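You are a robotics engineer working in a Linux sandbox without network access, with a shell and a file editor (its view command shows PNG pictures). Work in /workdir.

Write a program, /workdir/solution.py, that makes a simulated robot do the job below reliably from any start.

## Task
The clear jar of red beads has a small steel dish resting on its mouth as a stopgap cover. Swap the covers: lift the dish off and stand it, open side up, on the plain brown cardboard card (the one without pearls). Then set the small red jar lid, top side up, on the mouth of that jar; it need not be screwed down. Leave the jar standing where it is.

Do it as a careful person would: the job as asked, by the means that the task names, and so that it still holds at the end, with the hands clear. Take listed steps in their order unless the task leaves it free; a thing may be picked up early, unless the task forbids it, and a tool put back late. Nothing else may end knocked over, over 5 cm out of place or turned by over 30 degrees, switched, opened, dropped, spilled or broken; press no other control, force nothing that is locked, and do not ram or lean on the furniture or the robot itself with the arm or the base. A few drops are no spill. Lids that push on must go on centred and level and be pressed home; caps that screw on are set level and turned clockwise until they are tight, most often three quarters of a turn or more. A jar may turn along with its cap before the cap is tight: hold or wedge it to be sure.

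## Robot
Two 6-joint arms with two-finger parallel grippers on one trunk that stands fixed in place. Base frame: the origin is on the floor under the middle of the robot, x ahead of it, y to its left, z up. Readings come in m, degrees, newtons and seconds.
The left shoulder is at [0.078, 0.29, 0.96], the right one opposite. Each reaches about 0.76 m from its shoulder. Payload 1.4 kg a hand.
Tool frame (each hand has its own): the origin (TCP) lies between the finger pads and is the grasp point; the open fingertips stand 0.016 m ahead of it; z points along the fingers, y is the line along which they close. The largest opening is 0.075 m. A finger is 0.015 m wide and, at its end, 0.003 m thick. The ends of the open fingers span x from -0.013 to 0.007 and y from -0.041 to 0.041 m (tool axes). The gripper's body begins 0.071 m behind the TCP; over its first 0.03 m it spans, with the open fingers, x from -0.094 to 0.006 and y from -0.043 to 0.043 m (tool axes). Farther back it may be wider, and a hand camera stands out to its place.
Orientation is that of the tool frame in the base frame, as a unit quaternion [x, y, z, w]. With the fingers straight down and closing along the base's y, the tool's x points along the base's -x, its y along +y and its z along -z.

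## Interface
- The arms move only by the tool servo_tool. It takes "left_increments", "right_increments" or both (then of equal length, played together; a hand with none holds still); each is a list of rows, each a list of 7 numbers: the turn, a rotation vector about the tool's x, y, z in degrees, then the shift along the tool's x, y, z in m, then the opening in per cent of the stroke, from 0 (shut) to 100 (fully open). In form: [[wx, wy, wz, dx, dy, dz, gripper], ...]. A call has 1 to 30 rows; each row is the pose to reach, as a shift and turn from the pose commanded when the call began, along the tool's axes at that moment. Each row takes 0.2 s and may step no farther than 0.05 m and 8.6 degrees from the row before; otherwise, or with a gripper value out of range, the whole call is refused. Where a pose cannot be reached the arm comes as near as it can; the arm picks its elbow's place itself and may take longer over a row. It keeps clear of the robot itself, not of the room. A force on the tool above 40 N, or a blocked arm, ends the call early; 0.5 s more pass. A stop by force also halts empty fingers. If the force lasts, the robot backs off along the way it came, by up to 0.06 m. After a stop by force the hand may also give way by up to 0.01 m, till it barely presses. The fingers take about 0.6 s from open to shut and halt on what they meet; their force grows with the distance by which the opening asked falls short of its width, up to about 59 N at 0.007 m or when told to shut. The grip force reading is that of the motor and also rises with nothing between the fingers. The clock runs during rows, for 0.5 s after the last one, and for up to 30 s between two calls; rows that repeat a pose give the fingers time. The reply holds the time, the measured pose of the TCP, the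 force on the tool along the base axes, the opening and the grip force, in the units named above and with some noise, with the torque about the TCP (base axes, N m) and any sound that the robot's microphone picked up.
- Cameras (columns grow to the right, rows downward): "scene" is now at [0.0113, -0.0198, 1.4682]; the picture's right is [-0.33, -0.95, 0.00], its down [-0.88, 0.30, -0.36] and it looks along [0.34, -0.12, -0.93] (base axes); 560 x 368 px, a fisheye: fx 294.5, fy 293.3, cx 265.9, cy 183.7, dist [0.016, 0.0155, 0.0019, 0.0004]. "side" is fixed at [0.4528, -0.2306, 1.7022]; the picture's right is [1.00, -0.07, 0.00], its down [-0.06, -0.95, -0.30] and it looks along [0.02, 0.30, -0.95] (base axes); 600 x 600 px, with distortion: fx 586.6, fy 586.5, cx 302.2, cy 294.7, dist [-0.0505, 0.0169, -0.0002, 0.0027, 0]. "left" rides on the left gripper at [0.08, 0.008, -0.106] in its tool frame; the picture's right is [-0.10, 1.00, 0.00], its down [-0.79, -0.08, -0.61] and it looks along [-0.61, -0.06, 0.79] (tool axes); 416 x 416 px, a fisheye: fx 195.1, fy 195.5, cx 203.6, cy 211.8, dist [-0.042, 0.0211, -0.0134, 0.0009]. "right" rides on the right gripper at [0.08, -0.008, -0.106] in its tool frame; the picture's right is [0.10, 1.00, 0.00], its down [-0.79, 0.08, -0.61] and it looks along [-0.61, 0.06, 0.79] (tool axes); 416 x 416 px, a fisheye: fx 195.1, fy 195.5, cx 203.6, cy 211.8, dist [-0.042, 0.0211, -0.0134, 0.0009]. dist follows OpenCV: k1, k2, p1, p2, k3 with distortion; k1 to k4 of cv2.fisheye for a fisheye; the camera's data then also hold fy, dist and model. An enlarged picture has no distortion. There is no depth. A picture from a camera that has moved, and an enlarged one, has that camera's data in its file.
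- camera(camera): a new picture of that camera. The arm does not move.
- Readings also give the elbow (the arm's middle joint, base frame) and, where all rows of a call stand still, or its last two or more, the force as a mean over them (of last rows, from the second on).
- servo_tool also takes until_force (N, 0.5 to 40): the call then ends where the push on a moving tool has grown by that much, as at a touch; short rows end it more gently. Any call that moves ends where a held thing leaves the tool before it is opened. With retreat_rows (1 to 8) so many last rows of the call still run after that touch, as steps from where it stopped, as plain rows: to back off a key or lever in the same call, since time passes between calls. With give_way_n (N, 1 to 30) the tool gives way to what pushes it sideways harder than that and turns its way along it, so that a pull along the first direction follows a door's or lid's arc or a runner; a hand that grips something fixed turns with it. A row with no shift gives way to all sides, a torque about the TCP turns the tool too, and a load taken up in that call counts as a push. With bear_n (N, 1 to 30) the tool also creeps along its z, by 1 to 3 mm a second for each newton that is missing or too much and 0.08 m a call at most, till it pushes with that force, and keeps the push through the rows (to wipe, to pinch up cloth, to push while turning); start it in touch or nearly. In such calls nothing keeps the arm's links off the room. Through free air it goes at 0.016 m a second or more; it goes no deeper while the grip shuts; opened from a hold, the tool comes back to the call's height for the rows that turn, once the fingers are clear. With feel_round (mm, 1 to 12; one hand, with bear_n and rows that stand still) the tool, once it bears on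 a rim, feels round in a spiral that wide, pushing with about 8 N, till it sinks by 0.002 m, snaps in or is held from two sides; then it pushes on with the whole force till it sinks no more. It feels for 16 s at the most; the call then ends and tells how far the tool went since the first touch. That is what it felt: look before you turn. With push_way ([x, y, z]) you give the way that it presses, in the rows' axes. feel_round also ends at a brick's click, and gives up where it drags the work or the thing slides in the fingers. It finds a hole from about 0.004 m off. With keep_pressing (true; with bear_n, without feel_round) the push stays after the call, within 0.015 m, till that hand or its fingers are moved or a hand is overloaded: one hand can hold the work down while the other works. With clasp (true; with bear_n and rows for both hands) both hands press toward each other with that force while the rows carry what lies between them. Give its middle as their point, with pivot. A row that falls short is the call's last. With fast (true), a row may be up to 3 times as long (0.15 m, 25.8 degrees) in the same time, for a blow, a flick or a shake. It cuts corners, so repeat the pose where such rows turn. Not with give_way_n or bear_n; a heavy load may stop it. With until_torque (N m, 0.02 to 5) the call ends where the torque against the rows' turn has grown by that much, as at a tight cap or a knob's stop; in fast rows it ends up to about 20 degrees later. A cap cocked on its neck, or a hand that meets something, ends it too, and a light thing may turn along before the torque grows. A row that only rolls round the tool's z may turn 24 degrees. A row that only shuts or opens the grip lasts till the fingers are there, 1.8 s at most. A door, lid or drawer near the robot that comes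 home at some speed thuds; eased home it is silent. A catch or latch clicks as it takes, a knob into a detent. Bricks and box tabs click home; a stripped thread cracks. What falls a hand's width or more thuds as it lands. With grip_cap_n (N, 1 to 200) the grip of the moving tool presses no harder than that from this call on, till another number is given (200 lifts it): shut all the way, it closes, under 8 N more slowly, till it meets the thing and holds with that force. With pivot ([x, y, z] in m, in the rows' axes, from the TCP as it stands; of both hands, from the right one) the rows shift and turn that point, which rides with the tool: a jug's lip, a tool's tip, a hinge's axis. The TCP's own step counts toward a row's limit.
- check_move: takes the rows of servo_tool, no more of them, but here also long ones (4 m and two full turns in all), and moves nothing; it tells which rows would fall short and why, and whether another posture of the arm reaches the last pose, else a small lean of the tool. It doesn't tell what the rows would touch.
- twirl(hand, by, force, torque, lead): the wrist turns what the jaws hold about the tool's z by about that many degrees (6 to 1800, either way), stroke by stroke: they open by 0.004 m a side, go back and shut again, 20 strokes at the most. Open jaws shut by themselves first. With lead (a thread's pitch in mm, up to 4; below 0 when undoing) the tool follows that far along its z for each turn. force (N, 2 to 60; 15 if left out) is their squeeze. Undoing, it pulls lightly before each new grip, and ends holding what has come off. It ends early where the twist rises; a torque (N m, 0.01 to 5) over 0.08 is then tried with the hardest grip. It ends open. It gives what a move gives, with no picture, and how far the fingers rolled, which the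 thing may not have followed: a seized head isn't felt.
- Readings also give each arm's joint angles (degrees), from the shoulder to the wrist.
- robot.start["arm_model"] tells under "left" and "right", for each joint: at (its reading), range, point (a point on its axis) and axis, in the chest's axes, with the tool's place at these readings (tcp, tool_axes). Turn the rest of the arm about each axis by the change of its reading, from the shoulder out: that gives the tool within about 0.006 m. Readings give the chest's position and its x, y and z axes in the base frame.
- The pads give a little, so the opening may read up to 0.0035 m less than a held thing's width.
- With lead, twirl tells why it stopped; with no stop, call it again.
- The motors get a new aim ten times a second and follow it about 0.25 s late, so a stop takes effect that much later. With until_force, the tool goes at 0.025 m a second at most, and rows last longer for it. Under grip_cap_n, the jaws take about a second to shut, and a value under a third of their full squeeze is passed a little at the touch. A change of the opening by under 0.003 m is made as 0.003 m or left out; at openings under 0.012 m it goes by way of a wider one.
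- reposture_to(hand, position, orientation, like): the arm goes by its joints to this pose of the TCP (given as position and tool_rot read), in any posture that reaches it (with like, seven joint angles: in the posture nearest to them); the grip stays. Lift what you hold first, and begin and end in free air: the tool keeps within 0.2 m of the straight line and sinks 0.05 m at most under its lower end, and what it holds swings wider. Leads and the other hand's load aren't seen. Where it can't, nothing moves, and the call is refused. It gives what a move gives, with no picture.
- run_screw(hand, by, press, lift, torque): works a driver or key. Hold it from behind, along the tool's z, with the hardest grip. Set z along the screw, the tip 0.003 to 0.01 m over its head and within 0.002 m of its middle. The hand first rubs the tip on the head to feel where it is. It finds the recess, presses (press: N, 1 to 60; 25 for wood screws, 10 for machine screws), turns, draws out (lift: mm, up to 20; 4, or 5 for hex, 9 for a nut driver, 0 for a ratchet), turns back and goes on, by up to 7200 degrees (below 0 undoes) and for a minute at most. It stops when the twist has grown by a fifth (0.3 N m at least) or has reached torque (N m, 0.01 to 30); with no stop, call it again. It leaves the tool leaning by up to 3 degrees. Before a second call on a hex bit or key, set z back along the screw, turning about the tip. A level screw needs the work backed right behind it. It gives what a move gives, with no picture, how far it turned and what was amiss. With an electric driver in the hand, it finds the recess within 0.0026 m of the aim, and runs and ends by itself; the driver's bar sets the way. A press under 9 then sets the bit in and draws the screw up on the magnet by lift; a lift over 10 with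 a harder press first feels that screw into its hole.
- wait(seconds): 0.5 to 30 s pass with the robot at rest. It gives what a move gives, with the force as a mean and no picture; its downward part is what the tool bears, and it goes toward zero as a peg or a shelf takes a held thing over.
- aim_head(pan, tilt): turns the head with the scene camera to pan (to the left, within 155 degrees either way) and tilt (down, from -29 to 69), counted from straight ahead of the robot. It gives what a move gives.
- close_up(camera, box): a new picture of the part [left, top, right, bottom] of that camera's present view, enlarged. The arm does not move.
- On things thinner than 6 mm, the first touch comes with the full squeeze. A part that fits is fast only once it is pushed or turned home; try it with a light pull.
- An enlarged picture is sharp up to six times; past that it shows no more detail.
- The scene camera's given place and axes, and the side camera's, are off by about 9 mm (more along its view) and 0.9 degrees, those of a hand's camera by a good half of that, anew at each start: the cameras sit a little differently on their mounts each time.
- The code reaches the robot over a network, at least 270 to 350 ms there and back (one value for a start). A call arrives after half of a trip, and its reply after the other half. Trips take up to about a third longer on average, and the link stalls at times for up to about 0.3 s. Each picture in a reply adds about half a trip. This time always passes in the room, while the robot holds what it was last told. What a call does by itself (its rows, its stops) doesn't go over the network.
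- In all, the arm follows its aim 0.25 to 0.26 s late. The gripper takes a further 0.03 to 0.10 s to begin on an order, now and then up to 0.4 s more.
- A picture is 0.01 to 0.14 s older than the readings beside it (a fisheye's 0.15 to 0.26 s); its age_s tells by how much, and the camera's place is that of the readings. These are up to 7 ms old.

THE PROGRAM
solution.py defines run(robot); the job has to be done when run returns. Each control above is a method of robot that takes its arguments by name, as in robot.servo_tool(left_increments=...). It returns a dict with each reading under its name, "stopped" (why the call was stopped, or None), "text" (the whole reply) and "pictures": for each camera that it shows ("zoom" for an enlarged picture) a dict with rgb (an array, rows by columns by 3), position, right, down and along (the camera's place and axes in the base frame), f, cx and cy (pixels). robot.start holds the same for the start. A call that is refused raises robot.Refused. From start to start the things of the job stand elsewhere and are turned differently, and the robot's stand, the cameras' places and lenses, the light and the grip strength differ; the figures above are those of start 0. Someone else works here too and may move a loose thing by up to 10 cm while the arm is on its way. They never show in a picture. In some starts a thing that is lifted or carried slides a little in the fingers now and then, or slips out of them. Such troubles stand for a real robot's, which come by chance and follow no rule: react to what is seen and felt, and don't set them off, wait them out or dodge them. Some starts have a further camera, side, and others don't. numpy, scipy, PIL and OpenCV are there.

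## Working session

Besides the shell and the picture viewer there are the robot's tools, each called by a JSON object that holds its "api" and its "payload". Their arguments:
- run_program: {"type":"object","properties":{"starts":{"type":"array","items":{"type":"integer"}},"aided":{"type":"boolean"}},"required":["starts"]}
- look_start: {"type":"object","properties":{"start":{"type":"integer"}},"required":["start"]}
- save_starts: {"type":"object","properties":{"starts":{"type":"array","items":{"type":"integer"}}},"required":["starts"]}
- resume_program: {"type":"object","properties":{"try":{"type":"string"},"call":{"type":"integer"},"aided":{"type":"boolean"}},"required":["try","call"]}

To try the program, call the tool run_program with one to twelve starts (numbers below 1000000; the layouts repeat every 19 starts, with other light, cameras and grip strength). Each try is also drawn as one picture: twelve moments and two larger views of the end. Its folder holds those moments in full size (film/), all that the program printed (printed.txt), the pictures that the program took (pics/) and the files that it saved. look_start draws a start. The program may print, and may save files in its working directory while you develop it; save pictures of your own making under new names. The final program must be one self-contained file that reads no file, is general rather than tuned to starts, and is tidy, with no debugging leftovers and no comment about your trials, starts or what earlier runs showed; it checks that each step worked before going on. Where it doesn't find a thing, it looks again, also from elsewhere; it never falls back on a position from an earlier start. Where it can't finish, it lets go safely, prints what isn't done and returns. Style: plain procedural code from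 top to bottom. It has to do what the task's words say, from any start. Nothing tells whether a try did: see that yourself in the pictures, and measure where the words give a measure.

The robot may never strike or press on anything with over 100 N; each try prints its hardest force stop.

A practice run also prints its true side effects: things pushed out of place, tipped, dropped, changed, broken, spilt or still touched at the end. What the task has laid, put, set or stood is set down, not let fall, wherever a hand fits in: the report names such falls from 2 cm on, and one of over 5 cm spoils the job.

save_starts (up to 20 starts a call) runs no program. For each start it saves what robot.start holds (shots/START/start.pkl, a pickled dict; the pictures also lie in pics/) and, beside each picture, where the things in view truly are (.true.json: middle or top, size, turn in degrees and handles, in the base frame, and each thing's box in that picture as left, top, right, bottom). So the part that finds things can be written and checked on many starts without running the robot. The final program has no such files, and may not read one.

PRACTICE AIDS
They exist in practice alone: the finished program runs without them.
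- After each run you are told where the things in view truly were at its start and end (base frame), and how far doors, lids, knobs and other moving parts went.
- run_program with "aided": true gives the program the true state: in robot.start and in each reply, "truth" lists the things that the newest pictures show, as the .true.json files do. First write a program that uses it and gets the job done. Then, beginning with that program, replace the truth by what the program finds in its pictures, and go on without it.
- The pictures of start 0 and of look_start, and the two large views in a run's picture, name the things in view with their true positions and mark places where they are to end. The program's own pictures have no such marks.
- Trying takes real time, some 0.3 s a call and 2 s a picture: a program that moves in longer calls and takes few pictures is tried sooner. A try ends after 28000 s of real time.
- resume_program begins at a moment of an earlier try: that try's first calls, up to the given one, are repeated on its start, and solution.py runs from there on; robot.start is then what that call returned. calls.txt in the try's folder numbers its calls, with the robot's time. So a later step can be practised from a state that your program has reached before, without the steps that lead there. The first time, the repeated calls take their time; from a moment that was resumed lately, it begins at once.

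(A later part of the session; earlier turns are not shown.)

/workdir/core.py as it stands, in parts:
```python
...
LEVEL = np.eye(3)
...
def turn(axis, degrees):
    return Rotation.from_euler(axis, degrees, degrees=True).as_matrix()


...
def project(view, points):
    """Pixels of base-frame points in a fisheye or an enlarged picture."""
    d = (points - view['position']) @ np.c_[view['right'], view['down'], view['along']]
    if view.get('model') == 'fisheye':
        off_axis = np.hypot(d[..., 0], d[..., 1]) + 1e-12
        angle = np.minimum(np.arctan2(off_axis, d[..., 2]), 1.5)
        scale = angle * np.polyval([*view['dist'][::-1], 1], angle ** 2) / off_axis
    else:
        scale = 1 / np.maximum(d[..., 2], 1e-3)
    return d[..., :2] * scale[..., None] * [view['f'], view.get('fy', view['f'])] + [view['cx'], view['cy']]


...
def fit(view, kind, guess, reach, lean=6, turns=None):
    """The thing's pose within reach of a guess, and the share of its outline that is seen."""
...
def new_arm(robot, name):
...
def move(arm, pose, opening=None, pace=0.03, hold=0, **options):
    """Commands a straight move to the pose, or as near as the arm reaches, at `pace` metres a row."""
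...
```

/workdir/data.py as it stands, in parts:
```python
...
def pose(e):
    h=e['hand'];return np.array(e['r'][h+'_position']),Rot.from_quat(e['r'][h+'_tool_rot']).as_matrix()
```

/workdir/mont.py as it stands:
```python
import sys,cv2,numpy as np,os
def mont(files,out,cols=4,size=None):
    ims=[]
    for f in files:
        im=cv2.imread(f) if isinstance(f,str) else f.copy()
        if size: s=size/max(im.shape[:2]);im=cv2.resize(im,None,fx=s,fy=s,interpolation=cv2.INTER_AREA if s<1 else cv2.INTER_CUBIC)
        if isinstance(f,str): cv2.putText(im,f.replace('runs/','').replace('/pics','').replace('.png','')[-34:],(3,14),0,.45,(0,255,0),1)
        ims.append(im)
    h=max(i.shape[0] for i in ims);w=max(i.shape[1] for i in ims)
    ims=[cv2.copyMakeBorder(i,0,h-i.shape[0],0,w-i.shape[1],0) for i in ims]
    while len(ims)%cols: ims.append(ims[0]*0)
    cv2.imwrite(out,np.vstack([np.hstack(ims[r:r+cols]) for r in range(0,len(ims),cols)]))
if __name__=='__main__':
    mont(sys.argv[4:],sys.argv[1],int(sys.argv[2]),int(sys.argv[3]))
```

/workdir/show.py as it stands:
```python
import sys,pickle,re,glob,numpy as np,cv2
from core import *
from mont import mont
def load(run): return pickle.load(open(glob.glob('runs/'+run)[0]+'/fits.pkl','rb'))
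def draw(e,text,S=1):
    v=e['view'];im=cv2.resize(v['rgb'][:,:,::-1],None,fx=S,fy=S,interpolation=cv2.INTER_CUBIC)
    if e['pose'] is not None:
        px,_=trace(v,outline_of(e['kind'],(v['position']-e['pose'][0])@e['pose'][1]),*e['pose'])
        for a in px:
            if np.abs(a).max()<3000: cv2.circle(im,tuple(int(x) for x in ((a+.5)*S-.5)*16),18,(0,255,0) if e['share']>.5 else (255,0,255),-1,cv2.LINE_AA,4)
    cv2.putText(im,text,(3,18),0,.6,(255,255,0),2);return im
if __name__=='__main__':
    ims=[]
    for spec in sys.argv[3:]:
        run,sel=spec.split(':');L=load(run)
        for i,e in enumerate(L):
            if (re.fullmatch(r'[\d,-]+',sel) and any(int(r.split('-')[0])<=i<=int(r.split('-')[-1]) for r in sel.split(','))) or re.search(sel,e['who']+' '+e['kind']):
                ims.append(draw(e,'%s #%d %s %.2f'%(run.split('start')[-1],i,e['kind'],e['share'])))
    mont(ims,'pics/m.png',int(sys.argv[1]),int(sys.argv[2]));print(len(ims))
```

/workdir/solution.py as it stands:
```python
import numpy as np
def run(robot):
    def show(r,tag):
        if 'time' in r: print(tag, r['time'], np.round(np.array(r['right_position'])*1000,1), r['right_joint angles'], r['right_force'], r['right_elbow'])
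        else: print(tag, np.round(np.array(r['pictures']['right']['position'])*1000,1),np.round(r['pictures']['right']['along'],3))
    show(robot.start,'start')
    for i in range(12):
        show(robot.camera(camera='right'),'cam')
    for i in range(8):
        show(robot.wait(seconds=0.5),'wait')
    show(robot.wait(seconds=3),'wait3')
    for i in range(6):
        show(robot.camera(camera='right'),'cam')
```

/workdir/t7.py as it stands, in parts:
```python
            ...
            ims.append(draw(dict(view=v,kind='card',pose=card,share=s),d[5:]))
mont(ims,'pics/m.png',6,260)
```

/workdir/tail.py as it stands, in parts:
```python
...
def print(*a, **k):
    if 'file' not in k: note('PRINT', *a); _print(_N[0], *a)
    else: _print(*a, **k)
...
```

{"api": "resume_program", "payload": {"try": "016_start16", "call": 65}}

```text
start 16: the program ran to its end; ended at 110 s after 27 calls; force stops 0; side effects: none; picture: runs/019_start16/film.png
truly, at the start (base frame, m): steel dish middle [0.549, 0.052, 0.865], turned -32.0 degrees; plain winding card middle [0.37, 0.268, 0.761], turned -152.0 degrees; jar lid middle [0.633, -0.018, 0.766], turned -45.0 degrees; red bead jar middle [0.549, 0.052, 0.804], turned -32.0 degrees; teal floss middle [0.347, 0.446, 0.761]; teal floss reel middle [0.272, 0.491, 0.786], turned -45.0 degrees; upper front lock middle [0.608, 0.37, 0.831], turned to -0.0 degrees (shut 0.0, open 80.0); lower front lock middle [0.603, 0.364, 0.805], turned to -0.0 degrees (shut 0.0, open 80.0); front leg section middle [0.623, 0.387, 0.867], slid to -0.0 (shut 0.0, open 0.15); front leg foot section middle [0.618, 0.381, 0.846], slid to -0.0 (shut 0.0, open 0.15); front tripod leg middle [0.635, 0.4, 0.919], turned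 to -0.0 degrees (shut -1.0, open 16.0); front leg brace middle [0.644, 0.409, 0.846], turned to 0.0 degrees (shut -2.0, open 60.0); gold thread reel middle [0.503, 0.537, 0.786], turned -45.0 degrees; tilt lock knob middle [0.652, 0.442, 1.096], turned to 0.0 degrees (shut 0.0, open 120.0); tripod middle [0.672, 0.439, 0.951], turned -45.0 degrees; winder spindle middle [0.255, 0.594, 0.784], turned to 0.0 degrees (shut 0.0, open 360.0)
truly, at the end (base frame, m): steel dish middle [0.374, 0.267, 0.779], turned -19.0 degrees; plain winding card middle [0.37, 0.268, 0.761], turned -151.0 degrees; jar lid middle [0.633, -0.018, 0.766], turned -45.0 degrees; red bead jar middle [0.549, 0.052, 0.804], turned -32.0 degrees; tassel floss middle [0.703, 0.14, 0.761]; tassel floss middle [0.703, 0.141, 0.763]; tassel floss middle [0.705, 0.14, 0.762]; tassel floss middle [0.705, 0.142, 0.763]; tassel floss middle [0.707, 0.141, 0.763]; tassel floss middle [0.71, 0.141, 0.763]; tassel floss middle [0.707, 0.145, 0.763]; tassel floss middle [0.709, 0.145, 0.763]; tassel floss middle [0.711, 0.144, 0.763]; tassel floss middle [0.716, 0.142, 0.762]; teal tassel middle [0.724, 0.197, 0.766], turned 56.0 degrees; teal floss reel middle [0.272, 0.491, 0.786], turned -45.0 degrees
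truly, parts that move: upper front lock turns from 0 (shut) to 80 (open) degrees: -0 at the start, -0 to -0 on the way, -0 at the end; lower front lock turns from 0 (shut) to 80 (open) degrees: -0 at the start, -0 to -0 on the way, -0 at the end; front leg section slides from 0 (shut) to 150 (open) mm: -0 at the start, -0 to -0 on the way, -0 at the end; front leg foot section slides from 0 (shut) to 150 (open) mm: -0 at the start, -0 to -0 on the way, -0 at the end; front tripod leg turns from -1 (shut) to 16 (open) degrees: -0 at the start, -0 to -0 on the way, -0 at the end; front leg brace turns from -2 (shut) to 60 (open) degrees: 0 at the start, 0 to 0 on the way, 0 at the end; tilt lock knob turns from 0 (shut) to 120 (open) degrees: 0 at the start, 0 to 0 on the way, 0 at the end; winder spindle turns from 0 (shut) to 360 (open) degrees: 0 at the start, 0 to 0 on the way, 0 at the end
start 85.7 [628.4 -10.5 853. ] [27.6, 64.3, 0.0, 42.6, 31.2, 94.9, 9.5] [14.4, 7.9, -0.3] [0.2888, -0.1799, 1.0739]
cam [508.6 -56.2 879.7] [ 0.92   0.358 -0.161]
cam [508.5 -56.3 879.5] [ 0.92   0.358 -0.162]
cam [507.2 -57.  877.9] [ 0.918  0.357 -0.169]
cam [507.2 -57.1 877.9] [ 0.918  0.357 -0.169]
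cam [507.2 -57.1 877.9] [ 0.918  0.357 -0.169]
cam [507.2 -57.1 877.9] [ 0.919  0.357 -0.169]
cam [507.2 -57.1 877.9] [ 0.919  0.357 -0.169]
cam [507.2 -57.2 878. ] [ 0.919  0.357 -0.169]
cam [507.2 -57.2 878. ] [ 0.919  0.357 -0.169]
cam [507.2 -57.2 878. ] [ 0.919  0.357 -0.169]
cam [507.2 -57.2 878. ] [ 0.919  0.357 -0.169]
cam [507.2 -57.3 878. ] [ 0.919  0.357 -0.169]
wait 93.1 [629.9 -10.1 854.4] [27.6, 64.2, 0.0, 42.6, 30.8, 94.9, 9.5] [11.2, 6.7, -0.1] [0.2879, -0.181, 1.075]
wait 94.4 [629.9 -10.2 854.4] [27.6, 64.2, 0.0, 42.7, 30.8, 94.9, 9.5] [11.5, 6.5, 0.0] [0.2879, -0.181, 1.075]
wait 95.8 [629.9 -10.2 854.5] [27.6, 64.2, 0.0, 42.7, 30.8, 94.9, 9.5] [10.8, 5.9, 0.2] [0.2879, -0.181, 1.075]
wait 97.1 [629.9 -10.3 854.5] [27.6, 64.2, 0.0, 42.7, 30.8, 94.9, 9.5] [11.4, 5.9, -0.2] [0.2879, -0.181, 1.075]
wait 98.4 [629.9 -10.3 854.6] [27.6, 64.2, 0.0, 42.7, 30.8, 94.9, 9.5] [10.9, 5.0, -1.1] [0.2879, -0.181, 1.075]
wait 99.8 [629.9 -10.4 854.7] [27.6, 64.1, 0.0, 42.7, 30.8, 94.9, 9.5] [11.5, 5.3, -0.4] [0.2879, -0.181, 1.075]
wait 101.1 [629.9 -10.4 854.7] [27.6, 64.1, 0.0, 42.7, 30.8, 94.9, 9.5] [10.9, 5.8, -0.1] [0.2879, -0.181, 1.075]
wait 102.4 [629.9 -10.5 854.8] [27.6, 64.1, 0.0, 42.8, 30.8, 94.9, 9.5] [10.0, 5.5, 0.6] [0.2879, -0.181, 1.075]
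wait3 106.3 [629.9 -10.6 854.9] [27.5, 64.1, 0.0, 42.8, 30.8, 94.9, 9.5] [9.8, 5.0, -0.6] [0.2879, -0.181, 1.075]
cam [507.3 -57.7 878.4] [ 0.919  0.356 -0.169]
cam [507.3 -57.8 878.4] [ 0.919  0.356 -0.169]
cam [507.3 -57.8 878.5] [ 0.919  0.356 -0.169]
cam [507.3 -57.8 878.5] [ 0.919  0.356 -0.169]
cam [507.3 -57.8 878.5] [ 0.919  0.356 -0.168]
cam [507.3 -57.8 878.5] [ 0.919  0.356 -0.168]
```

```bash
cd /workdir && ls runs/019_start16/pics | head; python - <<'E'
import glob,json,numpy as np,cv2
from core import *
from mont import mont
np.set_printoptions(precision=1,suppress=True,linewidth=170)
ims=[]
for run in ('018','019'):
  fs=sorted(glob.glob(f'runs/{run}_start16/pics/*right.json'))
  for f in fs[:4]+fs[-1:]:
    v=json.load(open(f)); 
    v={k:(np.array(x) if isinstance(x,list) else x) for k,x in v.items()}
    v['rgb']=cv2.imread(f.replace('.json','.png'))[:,:,::-1].copy()
    p,s=fit(v,'lid',(np.array([.635,-.015,.76]),LEVEL),0.05)
    print(f,v['position']*1000,p[0]*1000,s,np.degrees(p[1][:2,2]))
    ims.append(v['rgb'][:,:,::-1].copy())
mont(ims,'pics/m.png',5,380)
E
```

```text
081_right.json
081_right.png
083_right.json
083_right.png
084_right.json
084_right.png
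085_right.json
085_right.png
086_right.json
086_right.png
runs/018_start16/pics/079_right.json [520.  -53.1 915.3] [646.7  -0.9 764.8] 1.0 [-0.9 -4. ]
runs/018_start16/pics/080_right.json [520.  -53.1 915.3] [646.7  -0.9 764.8] 1.0 [-1.  -3.9]
runs/018_start16/pics/081_right.json [520.  -53.  915.3] [646.6  -0.9 764.9] 1.0 [-0.8 -3.9]
runs/018_start16/pics/082_right.json [520.  -53.  915.3] [646.6  -0.9 764.9] 1.0 [-0.8 -4. ]
runs/018_start16/pics/109_right.json [520.1 -52.7 915. ] [646.5  -1.2 765.5] 0.98 [-0.1 -3.6]
runs/019_start16/pics/081_right.json [508.6 -56.2 879.7] [613.2 -20.8 726.3] 0.99 [ 4.3 -1.6]
runs/019_start16/pics/083_right.json [508.5 -56.3 879.5] [625.3 -16.  742.2] 1.0 [ 2.  -3.2]
runs/019_start16/pics/084_right.json [507.2 -57.  877.9] [636.3 -11.7 759. ] 1.0 [ 0.7 -3.6]
runs/019_start16/pics/085_right.json [507.2 -57.1 877.9] [640.5 -10.2 763.4] 1.0 [-0.3 -4.3]
runs/019_start16/pics/112_right.json [507.3 -57.8 878.5] [640.4  -9.9 763.2] 1.0 [-0.2 -4.2]
```

View /workdir/pics/m.png

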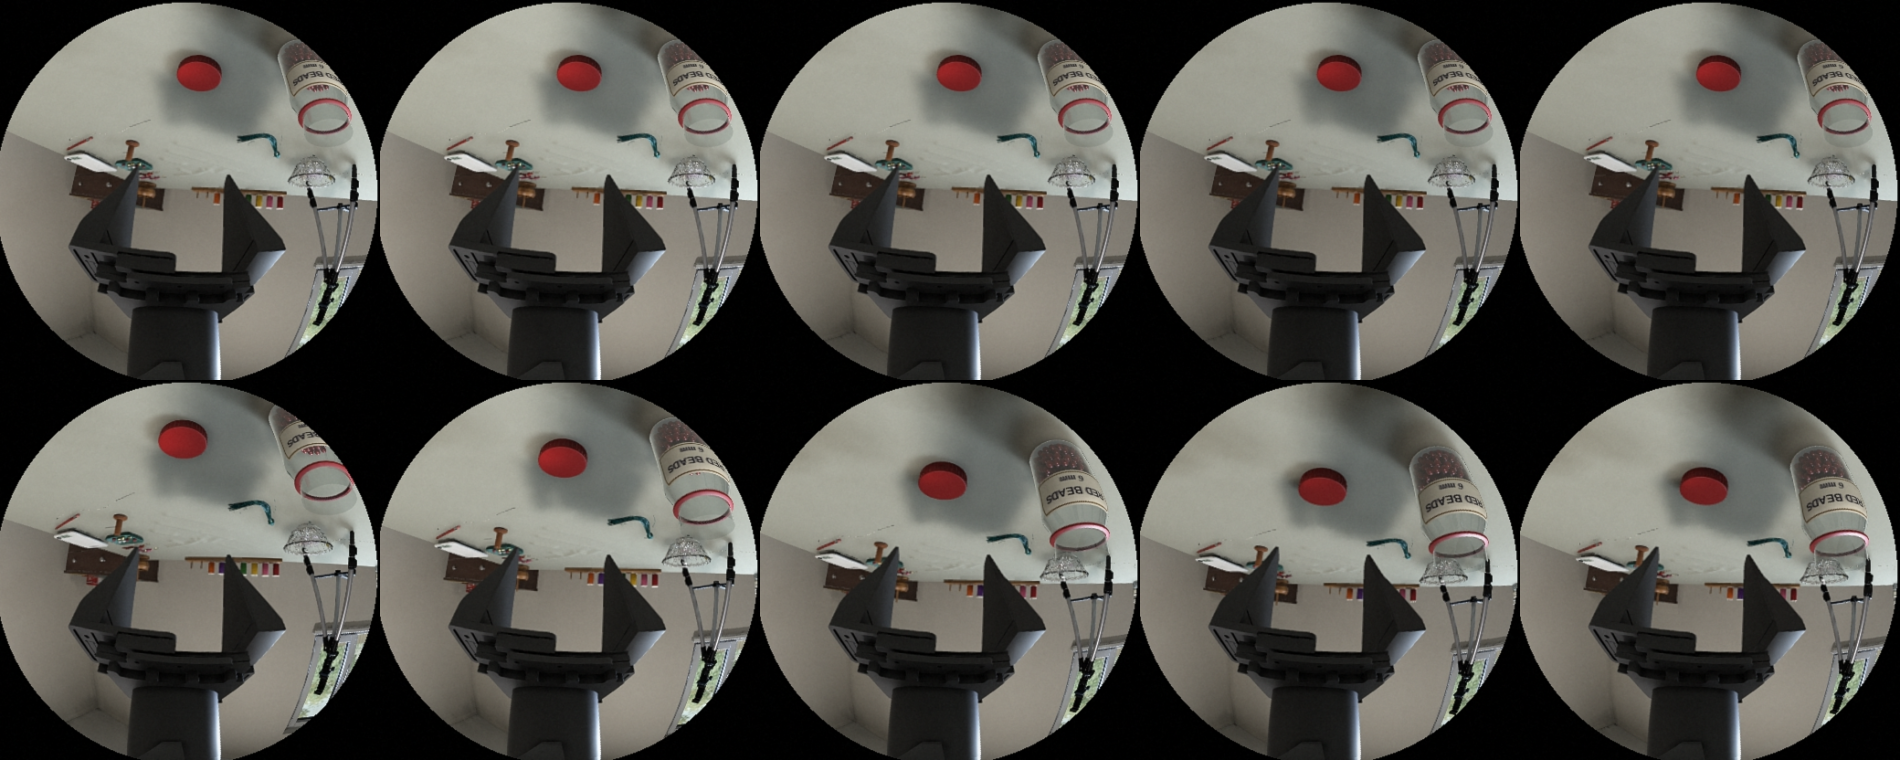

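```bash
cd /workdir && cp core.py solution.py && cat >> solution.py <<'E'

def run(robot):
    np.set_printoptions(precision=1,suppress=True,linewidth=170)
    r=robot.camera(camera='right')
    robot.start['pictures']={'right':r['pictures']['right']}
    arm=new_arm(robot,'right')
    arm.aim=(arm.pose[0]+np.array([-.0035,.001,-.011]),arm.pose[1])
    def watch(tag,n=4):
        for i in range(n):
            v=robot.camera(camera='right')['pictures']['right']
            p,s=fit(v,'lid',(np.array([.64,-.01,.76]),LEVEL),0.05)
            print(tag,'cam',v['position']*1000,'lid',p[0]*1000,'%.2f'%s)
        r=robot.wait(seconds=0.5);print('   ',r['right_joint angles'],r['right_force'],'lead',(arm.aim[0]-r['right_position'])*1000)
    watch('start',1)
    for tag,d,tw,pace in (('down slow',(-.01,0,-.02),-4,0.002),('up',(.01,0,.02),4,0.006),('down',(-.01,0,-.02),-4,0.006),('down2',(0,0,-.045),0,0.006),('down3',(0,0,-.02),0,0.006),('up',(0,0,.065),0,0.012)):
        move(arm,(arm.aim[0]+d,arm.aim[1]@turn('y',-tw)),pace=pace)
        watch(tag)
E
```

```text
(no output)
```

{"api": "resume_program", "payload": {"try": "016_start16", "call": 63}}

```text
start 16: the program ran to its end; ended at 124 s after 39 calls; force stops 0; side effects: none; picture: runs/020_start16/film.png
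truly, at the start (base frame, m): steel dish middle [0.549, 0.052, 0.865], turned -32.0 degrees; plain winding card middle [0.37, 0.268, 0.761], turned -152.0 degrees; jar lid middle [0.633, -0.018, 0.766], turned -45.0 degrees; red bead jar middle [0.549, 0.052, 0.804], turned -32.0 degrees; teal floss middle [0.347, 0.446, 0.761]; teal floss reel middle [0.272, 0.491, 0.786], turned -45.0 degrees; upper front lock middle [0.608, 0.37, 0.831], turned to -0.0 degrees (shut 0.0, open 80.0); lower front lock middle [0.603, 0.364, 0.805], turned to -0.0 degrees (shut 0.0, open 80.0); front leg section middle [0.623, 0.387, 0.867], slid to -0.0 (shut 0.0, open 0.15); front leg foot section middle [0.618, 0.381, 0.846], slid to -0.0 (shut 0.0, open 0.15); front tripod leg middle [0.635, 0.4, 0.919], turned to -0.0 degrees (shut -1.0, open 16.0); front leg brace middle [0.644, 0.409, 0.846], turned to 0.0 degrees (shut -2.0, open 60.0); gold thread reel middle [0.503, 0.537, 0.786], turned -45.0 degrees; tilt lock knob middle [0.652, 0.442, 1.096], turned to 0.0 degrees (shut 0.0, open 120.0); tripod middle [0.672, 0.439, 0.951], turned -45.0 degrees; winder spindle middle [0.255, 0.594, 0.784], turned to 0.0 degrees (shut 0.0, open 360.0)
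truly, at the end (base frame, m): steel dish middle [0.374, 0.267, 0.779], turned -19.0 degrees; plain winding card middle [0.37, 0.268, 0.761], turned -151.0 degrees; jar lid middle [0.633, -0.018, 0.766], turned -45.0 degrees; red bead jar middle [0.549, 0.052, 0.804], turned -32.0 degrees; tassel floss middle [0.703, 0.14, 0.761]; tassel floss middle [0.703, 0.141, 0.763]; tassel floss middle [0.705, 0.14, 0.762]; tassel floss middle [0.705, 0.142, 0.763]; tassel floss middle [0.707, 0.141, 0.763]; tassel floss middle [0.71, 0.141, 0.763]; tassel floss middle [0.707, 0.145, 0.763]; tassel floss middle [0.709, 0.145, 0.763]; tassel floss middle [0.711, 0.144, 0.763]; tassel floss middle [0.716, 0.142, 0.762]; teal floss reel middle [0.272, 0.491, 0.786], turned -45.0 degrees; teal tassel middle [0.724, 0.197, 0.766], turned 56.0 degrees
truly, parts that move: upper front lock turns from 0 (shut) to 80 (open) degrees: -0 at the start, -0 to -0 on the way, -0 at the end; lower front lock turns from 0 (shut) to 80 (open) degrees: -0 at the start, -0 to -0 on the way, -0 at the end; front leg section slides from 0 (shut) to 150 (open) mm: -0 at the start, -0 to -0 on the way, -0 at the end; front leg foot section slides from 0 (shut) to 150 (open) mm: -0 at the start, -0 to -0 on the way, -0 at the end; front tripod leg turns from -1 (shut) to 16 (open) degrees: -0 at the start, -0 to -0 on the way, -0 at the end; front leg brace turns from -2 (shut) to 60 (open) degrees: 0 at the start, 0 to 0 on the way, 0 at the end; tilt lock knob turns from 0 (shut) to 120 (open) degrees: 0 at the start, 0 to 0 on the way, 0 at the end; winder spindle turns from 0 (shut) to 360 (open) degrees: 0 at the start, 0 to 0 on the way, 0 at the end
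start cam [520.  -53.1 915.3] lid [646.8  -0.9 764.8] 1.00
    [27.9, 70.3, 0.0, 22.2, 42.9, 97.9, 8.6] [-6.3, -3.2, -0.4] lead [-4.1  1.2 -9.9]
down slow cam [503.6 -55.4 888.8] lid [647.1  -3.  764.7] 0.99
down slow cam [503.6 -55.4 888.8] lid [647.1  -3.1 764.6] 0.99
down slow cam [503.6 -55.4 888.8] lid [647.2  -3.1 764.6] 0.98
down slow cam [503.6 -55.3 888.8] lid [647.5  -2.9 764.4] 1.00
    [28.4, 73.6, 0.0, 21.8, 47.2, 97.8, 9.1] [-9.0, -5.6, -1.5] lead [ 5.6  5.  12.6]
up cam [514.7 -51.9 899.7] lid [642.1  -5.5 756.4] 1.00
up cam [514.6 -51.9 899.6] lid [646.4  -3.9 765.2] 1.00
up cam [514.6 -51.9 899.6] lid [646.3  -3.9 765.2] 1.00
up cam [514.6 -51.9 899.7] lid [646.3  -3.9 765.3] 1.00
    [28.3, 71.8, 0.0, 22.7, 43.5, 98.0, 8.8] [7.0, 3.9, -0.5] lead [ 2.4  0.  11. ]
down cam [498.  -58.9 876.1] lid [643.6  -6.1 751.7] 0.99
down cam [506.2 -54.7 886.5] lid [648.9  -2.9 764.6] 1.00
down cam [506.1 -54.7 886.6] lid [648.8  -2.9 765. ] 1.00
down cam [506.1 -54.7 886.6] lid [648.8  -2.9 764.9] 0.99
    [28.4, 77.0, 0.0, 15.2, 50.0, 97.8, 8.9] [1.8, 0.2, -1.6] lead [ 3.2  3.9 14.1]
down2 cam [508.5 -53.8 846.2] lid [640.1 -10.3 762.5] 1.00
down2 cam [508.4 -53.8 846.2] lid [639.9 -10.3 762.7] 0.99
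down2 cam [508.4 -53.8 846.2] lid [640.  -10.3 762.6] 0.99
down2 cam [508.4 -53.8 846.2] lid [640.  -10.3 762.6] 1.00
    [28.4, 72.2, 0.0, 34.1, 34.8, 97.8, 8.9] [10.0, 4.8, 0.0] lead [-0.1  2.8  7.2]
down3 cam [507.5 -54.  830.1] lid [639.1 -11.6 762.4] 1.00
down3 cam [507.5 -54.  830.1] lid [639.  -11.7 762.5] 1.00
down3 cam [507.4 -54.  830.1] lid [638.9 -11.7 762.4] 1.00
down3 cam [507.4 -54.  830.1] lid [639.  -11.7 762.4] 1.00
    [28.4, 72.0, 0.0, 38.2, 30.8, 97.8, 8.9] [6.6, 2.9, -0.3] lead [1.4 2.7 3.1]
up cam [509.2 -53.1 903.2] lid [660.1   2.5 790.4] 0.96
up cam [506.4 -54.6 897.9] lid [647.5  -2.9 763.7] 0.99
up cam [506.4 -54.6 897.9] lid [647.6  -2.9 763.7] 0.99
up cam [506.4 -54.6 897.8] lid [647.6  -2.9 763.7] 0.98
    [28.4, 72.5, 0.0, 21.8, 46.6, 97.8, 8.9] [-14.9, -8.5, -1.3] lead [2.2 3.4 0.3]
```

```bash
cd /workdir && grep -v "  move" runs/016_start4/notes.txt | head -30 | cut -c1-220; echo; grep -v "  move" runs/016_start13/notes.txt | grep -v "sight<\|check_load" | head -70 | cut -c1-220
```

```text
0 PRINT fault ('blind',)
1 fit 0 calibrate<run fingers share 0.94 at [305.3 139.2 979.5] moved [-0.2 -0.2  2.3] tilt [0.2 0.4]
2 fit 1 calibrate<run fingers share 0.97 at [ 319.9 -103.9  969.7] moved [ 3.4  3.2 -7.6] tilt [ 0.3 -0.1]
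6 hunt 2 dish [array([476., 372., 848.]), array([716., 492., 760.]), array([536., 280., 760.]), array([580., 416., 848.]), array([720.,  28., 848.])]
7 fit 3 hunt<search dish share 0.48 at [472.2 378.  850. ] moved [-3.8  6.   2. ] tilt [0.9 0.2] err [ 60.2 359.    2.5] 0
8 fit 4 hunt<search dish share 0.27 at [724.7 499.  733.6] moved [  8.7   7.  -26.4] tilt [-0.6  1.1] err [ 312.7  480.  -113.9] 0
9 fit 5 hunt<search dish share 0.50 at [543.  275.  753.4] moved [ 7.  -5.  -6.6] tilt [-0.   0.5] err [131.  256.  -94.1] 0
10 fit 6 hunt<search dish share 0.36 at [609.2 414.  839.3] moved [29.2 -2.  -8.7] tilt [0.8 1.2] err [197.2 395.   -8.2] 0
11 fit 7 hunt<search dish share 0.35 at [701.8  37.3 857.3] moved [-18.2   9.3   9.3] tilt [1.5 0. ] err [289.8  18.3   9.8] 0
14 hunt 8 dish [array([ 368., -132.,  760.]), array([804., 156., 848.]), array([548., 312., 848.]), array([848., 248., 848.]), array([768., 204., 848.])]
15 fit 9 hunt<search dish share 0.42 at [ 359.  -161.8  763.9] moved [ -9.  -29.8   3.9] tilt [-0.3 -0.8] err [ -53.  -180.8  -83.6] 0
16 fit 10 hunt<search dish share 0.51 at [803.4 154.7 849.4] moved [-0.6 -1.3  1.4] tilt [1.1 0.1] err [391.4 135.7   1.9] 0
17 fit 11 hunt<search dish share 0.19 at [532.2 326.3 843.9] moved [-15.8  14.3  -4.1] tilt [-0.1  1.6] err [120.2 307.3  -3.6] 0
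18 fit 12 hunt<search dish share 0.50 at [831.  263.2 829.1] moved [-17.   15.2 -18.9] tilt [-0.4  0.1] err [419.  244.2 -18.4] 0
19 fit 13 hunt<search dish share 0.48 at [785.5 195.4 850.2] moved [17.5 -8.6  2.2] tilt [0.6 0.1] err [373.5 176.4   2.7] 0
20 PRINT the dish is not to be seen
24 hunt 14 dish [array([476., 368., 848.]), array([584., 420., 848.]), array([720., 492., 760.]), array([536., 280., 760.]), array([776., 384., 848.])]
25 fit 15 hunt<search dish share 0.46 at [467.7 359.4 861.1] moved [-8.3 -8.6 13.1] tilt [-1.3  0.6] err [ 55.7 340.4  13.6] 0
26 fit 16 hunt<search dish share 0.31 at [611.1 420.7 838. ] moved [ 27.1   0.7 -10. ] tilt [-0.   1.8] err [199.1 401.7  -9.5] 0
27 fit 17 hunt<search dish share 0.25 at [720.4 495.2 753.9] moved [ 0.4  3.2 -6.1] tilt [ 1.2 -0.2] err [308.4 476.2 -93.6] 0
28 fit 18 hunt<search dish share 0.54 at [553.9 279.4 747.4] moved [ 17.9  -0.6 -12.6] tilt [-0.9 -1.5] err [ 141.9  260.4 -100.1] 0
29 fit 19 hunt<search dish share 0.32 at [778.2 381.5 839.8] moved [ 2.2 -2.5 -8.2] tilt [-0.7  1. ] err [366.2 362.5  -7.7] 0
32 hunt 20 dish [array([808., 156., 848.]), array([ 372., -140.,  760.]), array([548., 316., 848.]), array([780., 204., 848.]), array([752., 108., 848.])]
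33 fit 21 hunt<search dish share 0.45 at [800.6 152.1 851.6] moved [-7.4 -3.9  3.6] tilt [ 1.1 -0.6] err [388.6 133.1   4.1] 0
34 fit 22 hunt<search dish share 0.47 at [ 366.4 -123.6  738. ] moved [ -5.6  16.4 -22. ] tilt [ 0.  -0.1] err [ -45.6 -142.6 -109.5] 0
35 fit 23 hunt<search dish share 0.17 at [553.1 322.7 857.2] moved [5.1 6.7 9.2] tilt [-0.   0.3] err [141.1 303.7   9.7] 0
36 fit 24 hunt<search dish share 0.53 at [768.9 212.8 853.2] moved [-11.1   8.8   5.2] tilt [1.2 0.6] err [356.9 193.8   5.7] 0
37 fit 25 hunt<search dish share 0.35 at [753.5 111.8 851.2] moved [1.5 3.8 3.2] tilt [1.7 0.3] err [341.5  92.8   3.7] 0
38 PRINT the dish is not to be seen
42 hunt 26 dish [array([804.,  12., 848.]), array([712., 488., 760.]), array([464., 364., 848.]), array([536., 280., 760.]), array([580., 404., 848.])]

0 PRINT fault ('blind',)
1 fit 0 calibrate<run fingers share 0.97 at [310.3 143.3 967. ] moved [  8.1  -2.1 -10. ] tilt [0.3 0.2]
2 fit 1 calibrate<run fingers share 1.00 at [ 308.5 -108.8  983.3] moved [-9.7 -5.2  6.1] tilt [ 0.5 -0.1]
6 hunt 2 dish [array([836.,  -4., 760.]), array([ 792., -216.,  848.]), array([ 840., -288.,  848.]), array([ 828., -352.,  848.]), array([ 804., -416.,  848.])]
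7 fit 3 hunt<search dish share 0.30 at [828.2 -24.  755.5] moved [ -7.8 -20.   -4.5] tilt [ 1.5 -1.3] err [174.2 -55.  -92. ] 0
8 fit 4 hunt<search dish share 0.34 at [ 786.3 -224.8  847.4] moved [-5.7 -8.8 -0.6] tilt [ 1.4 -0.5] err [ 132.3 -255.8   -0.1] 0
9 fit 5 hunt<search dish share 0.44 at [ 829.3 -301.2  855.6] moved [-10.7 -13.2   7.6] tilt [ 0.7 -0.3] err [ 175.3 -332.2    8.1] 0
10 fit 6 hunt<search dish share 0.35 at [ 834.3 -334.1  850. ] moved [ 6.3 17.9  2. ] tilt [-1.   0.7] err [ 180.3 -365.1    2.5] 0
11 fit 7 hunt<search dish share 0.41 at [ 800.8 -420.9  848.3] moved [-3.2 -4.9  0.3] tilt [1.9 0.1] err [ 146.8 -451.9    0.8] 0
14 hunt 8 dish [array([672.,  52., 848.]), array([828., -32., 848.]), array([ 648., -408.,  848.]), array([ 604., -408.,  848.]), array([848., -84., 848.])]
15 fit 9 hunt<search dish share 0.71 at [658.2  46.9 856.9] moved [-13.8  -5.1   8.9] tilt [-0.1 -2. ] err [ 4.2 15.9  9.4] 0
18 hunt 10 card [array([540., 144., 760.]), array([368., -48., 760.]), array([ 296., -324.,  760.]), array([ 676., -188.,  760.]), array([ 356., -356.,  760.])]
19 fit 11 hunt<search card share 0.98 at [526.7 145.2 775. ] moved [-13.3   1.2  15. ] tilt [-1.8  2.9] err [ 6.7 -2.8 13. ] 0
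20 PICK dish left [658.2  46.9 848. ] yaw -53 tilt 47 grip [25.1 34.9 33.1] ease 36
35 PICKED [27.  35.6 32.9]
57 fit 26 inspect<inspect dish share 0.90 at [526.2 133.3 766.1] moved [ 8.9 -4.3 -1. ] tilt [-2.   4.8] err [  3.2 -12.7   4.6] 0
57 fit 27 inspect<inspect card share 0.84 at [518.7 135.6 768.2] moved [-7.6  2.3  2. ] tilt [-2.1  4.6] err [ -1.3 -12.4   6.2] 0
57 INSPECT dish 7.8 -2.5 0.2
62 hunt 28 lid [array([ 668., -176.,  760.]), array([556. , -72. , 841.5]), array([504., 156., 760.]), array([444. , 184. , 841.5]), array([392., -64., 760.])]
63 fit 29 hunt<search lid share 0.71 at [ 646.2 -163.5  774.2] moved [-21.8  12.5  14.2] tilt [-4.5  3.8] err [ 46.2 -14.5  14.7] 0
64 fit 30 hunt<search lid share 0.68 at [572.8 -99.1 825. ] moved [ 16.8 -27.1 -16.5] tilt [ 2.1 -2. ] err [-27.2  49.9  65.5] 0
65 fit 31 hunt<search lid share 0.29 at [525.7 163.5 754. ] moved [21.7  7.5 -6. ] tilt [0.4 0.2] err [-74.3 312.5  -5.5] 0
66 fit 32 hunt<search lid share 0.29 at [460.9 175.2 823.8] moved [ 16.9  -8.8 -17.7] tilt [-0.5  0.2] err [-139.1  324.2   64.3] 0
67 fit 33 hunt<search lid share 0.31 at [405.  -65.4 732.7] moved [ 13.   -1.4 -27.3] tilt [-0.8  0.1] err [-195.    83.6  -26.8] 0
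70 hunt 34 jar [array([600.,  68., 848.]), array([448., 180., 848.]), array([572., -88., 848.]), array([692.,  24., 848.]), array([ 320., -484.,  848.])]
71 fit 35 hunt<search jar share 0.47 at [613.1  65.  839.6] moved [13.1 -3.  -8.4] tilt [-0.2 -2.3] err [-40.9  34.   -8.4] 0
72 fit 36 hunt<search jar share 0.33 at [442.1 182.1 862.5] moved [-5.9  2.1 14.5] tilt [-0.1  0.3] err [-211.9  151.1   14.5] 0
73 fit 37 hunt<search jar share 0.43 at [567.6 -94.  845.7] moved [-4.4 -6.  -2.3] tilt [0.7 1.3] err [ -86.4 -125.    -2.3] 0
74 fit 38 hunt<search jar share 0.92 at [668.8  39.4 867.8] moved [-23.2  15.4  19.8] tilt [-1.2  2.4] err [14.8  8.4 19.8] 0
75 PRINT no hand can take and put the lid as things stand
79 hunt 39 lid [array([ 668., -176.,  760.]), array([552. , -72. , 841.5]), array([504., 156., 760.]), array([392., -64., 760.]), array([320., 420., 760.])]
80 fit 40 hunt<search lid share 0.49 at [ 661.3 -177.9  761. ] moved [-6.7 -1.9  1. ] tilt [-2.4 -0.6] err [ 61.3 -28.9   1.5] 0
81 fit 41 hunt<search lid share 0.62 at [558.2 -87.2 833.9] moved [  6.2 -15.2  -7.6] tilt [ 3.  -2.9] err [-41.8  61.8  74.4] 0
82 fit 42 hunt<search lid share 0.30 at [510.6 161.4 753.4] moved [ 6.6  5.4 -6.6] tilt [0.9 0.3] err [-89.4 310.4  -6.1] 0
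83 fit 43 hunt<search lid share 0.30 at [394.8 -49.9 746.8] moved [  2.8  14.1 -13.2] tilt [-0.  0.] err [-205.2   99.1  -12.7] 0
84 fit 44 hunt<search lid share 0.41 at [321.9 416.8 782.6] moved [ 1.9 -3.2 22.6] tilt [-0.8  0.7] err [-278.1  565.8   23.1] 0
87 hunt 45 lid [array([ 608., -136.,  760.]), array([ 508. , -160. ,  841.5]), array([ 360., -384.,  760.]), array([ 316. , -320. ,  841.5]), array([ 532. , -500. ,  841.5])]
88 fit 46 hunt<search lid share 0.97 at [ 601.7 -133.5  765. ] moved [-6.3  2.5  5. ] tilt [ 0.  -1.9] err [ 1.7 15.5  5.5] 0
91 hunt 47 jar [array([600.,  68., 848.]), array([448., 184., 848.]), array([696.,  24., 848.]), array([572., -88., 848.]), array([ 312., -492.,  848.])]
92 fit 48 hunt<search jar share 0.42 at [594.6  73.4 852.3] moved [-5.4  5.4  4.3] tilt [-0.3  1. ] err [-59.4  42.4   4.3] 0
93 fit 49 hunt<search jar share 0.31 at [442.5 182.  860.7] moved [-5.5 -2.  12.7] tilt [-0.5  0.2] err [-211.5  151.    12.7] 0
94 fit 50 hunt<search jar share 0.92 at [669.9  38.9 867.5] moved [-26.1  14.9  19.5] tilt [-1.2  2.5] err [15.9  7.9 19.5] 0
95 PICK lid left [ 601.7 -133.5  760. ] yaw -39 tilt 47 grip [ 8.   0.  16.5] ease -15
118 PRINT the hand does not get to the lid
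123 hunt 62 lid [array([ 668., -176.,  760.]), array([552. , -76. , 841.5]), array([504., 156., 760.]), array([444. , 184. , 841.5]), array([392., -64., 760.])]
124 fit 63 hunt<search lid share 0.43 at [ 658.5 -175.6  763.4] moved [-9.5  0.4  3.4] tilt [-2.8 -0.5] err [ 58.5 -26.6   3.9] 0
125 fit 64 hunt<search lid share 0.65 at [570.7 -97.3 826.2] moved [ 18.7 -21.3 -15.3] tilt [ 2.2 -2. ] err [-29.3  51.7  66.7] 0
126 fit 65 hunt<search lid share 0.31 at [525.7 151.7 743.9] moved [ 21.7  -4.3 -16.1] tilt [-0.2 -0.7] err [-74.3 300.7 -15.6] 0
127 fit 66 hunt<search lid share 0.28 at [461.5 175.4 823. ] moved [ 17.5  -8.6 -18.5] tilt [-0.3  0.4] err [-138.5  324.4   63.5] 0
128 fit 67 hunt<search lid share 0.26 at [403.7 -61.4 734.3] moved [ 11.7   2.6 -25.7] tilt [-0.1  0.3] err [-196.3   87.6  -25.2] 0
131 hunt 68 lid [array([ 608., -132.,  760.]), array([ 508. , -160. ,  841.5]), array([ 360., -380.,  760.]), array([ 316. , -324. ,  841.5]), array([ 492. , -500. ,  841.5])]
132 fit 69 hunt<search lid share 0.96 at [ 601.2 -133.5  765.8] moved [-6.8 -1.5  5.8] tilt [ 0.1 -2. ] err [ 1.2 15.5  6.3] 0
135 hunt 70 jar [array([600.,  68., 848.]), array([448., 180., 848.]), array([572., -88., 848.]), array([696.,  24., 848.]), array([ 316., -480.,  848.])]
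136 fit 71 hunt<search jar share 0.40 at [583.7  78.  860.5] moved [-16.3  10.   12.5] tilt [0.2 0.9] err [-70.3  47.   12.5] 0
137 fit 72 hunt<search jar share 0.36 at [443.1 181.7 860.1] moved [-4.9  1.7 12.1] tilt [-0.3 -0.2] err [-210.9  150.7   12.1] 0
138 fit 73 hunt<search jar share 0.40 at [554.2 -82.4 855.4] moved [-17.8   5.6   7.4] tilt [1.3 1.7] err [ -99.8 -113.4    7.4] 0
139 fit 74 hunt<search jar share 0.92 at [671.   38.3 867.2] moved [-25.   14.3  19.2] tilt [-1.3  2.5] err [17.   7.3 19.2] 0
140 PICK lid left [ 601.2 -133.5  760. ] yaw -39 tilt 47 grip [ 8.   0.  16.5] ease -14
163 PRINT the hand does not get to the lid
168 hunt 86 lid [array([ 668., -176.,  760.]), array([704.,  20., 760.]), array([556. , -72. , 841.5]), array([504., 156., 760.]), array([580. ,  80. , 841.5])]
169 fit 87 hunt<search lid share 0.51 at [ 660.2 -176.9  761.8] moved [-7.8 -0.9  1.8] tilt [-2.5 -1.4] err [ 60.2 -27.9   2.3] 0
170 fit 88 hunt<search lid share 0.39 at [716.9  15.5 749.8] moved [ 12.9  -4.5 -10.2] tilt [ 0.8 -1.8] err [116.9 164.5  -9.7] 0
171 fit 89 hunt<search lid share 0.56 at [560.4 -88.4 833.7] moved [  4.4 -16.4  -7.8] tilt [ 3.  -2.7] err [-39.6  60.6  74.2] 0
172 fit 90 hunt<search lid share 0.25 at [511.8 156.9 761.4] moved [7.8 0.9 1.4] tilt [-0.4  0.1] err [-88.2 305.9   1.9] 0
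173 fit 91 hunt<search lid share 0.36 at [582.7  81.5 846.1] moved [2.7 1.5 4.6] tilt [-0.1 -0.4] err [-17.3 230.5  86.6] 0
176 hunt 92 lid [array([ 608., -136.,  760.]), array([ 512. , -160. ,  841.5]), array([ 360., -384.,  760.]), array([ 496. , -500. ,  841.5]), array([ 316. , -320. ,  841.5])]
177 fit 93 hunt<search lid share 0.98 at [ 601.6 -133.4  765. ] moved [-6.4  2.6  5. ] tilt [ 0.  -2.1] err [ 1.6 15.6  5.5] 0
180 hunt 94 jar [array([600.,  68., 848.]), array([448., 180., 848.]), array([572., -88., 848.]), array([696.,  24., 848.]), array([ 328., -496.,  848.])]
181 fit 95 hunt<search jar share 0.39 at [620.5  61.8 834.6] moved [ 20.5  -6.2 -13.4] tilt [-0.3 -1.1] err [-33.5  30.8 -13.4] 0
182 fit 96 hunt<search jar share 0.28 at [432.4 192.1 861.1] moved [-15.6  12.1  13.1] tilt [ 0.  -0.2] err [-221.6  161.1   13.1] 0
```

```bash
cd /workdir && python show.py 4 470 016_start4:2-9 016_start13:2,3 
```

```text
10
```

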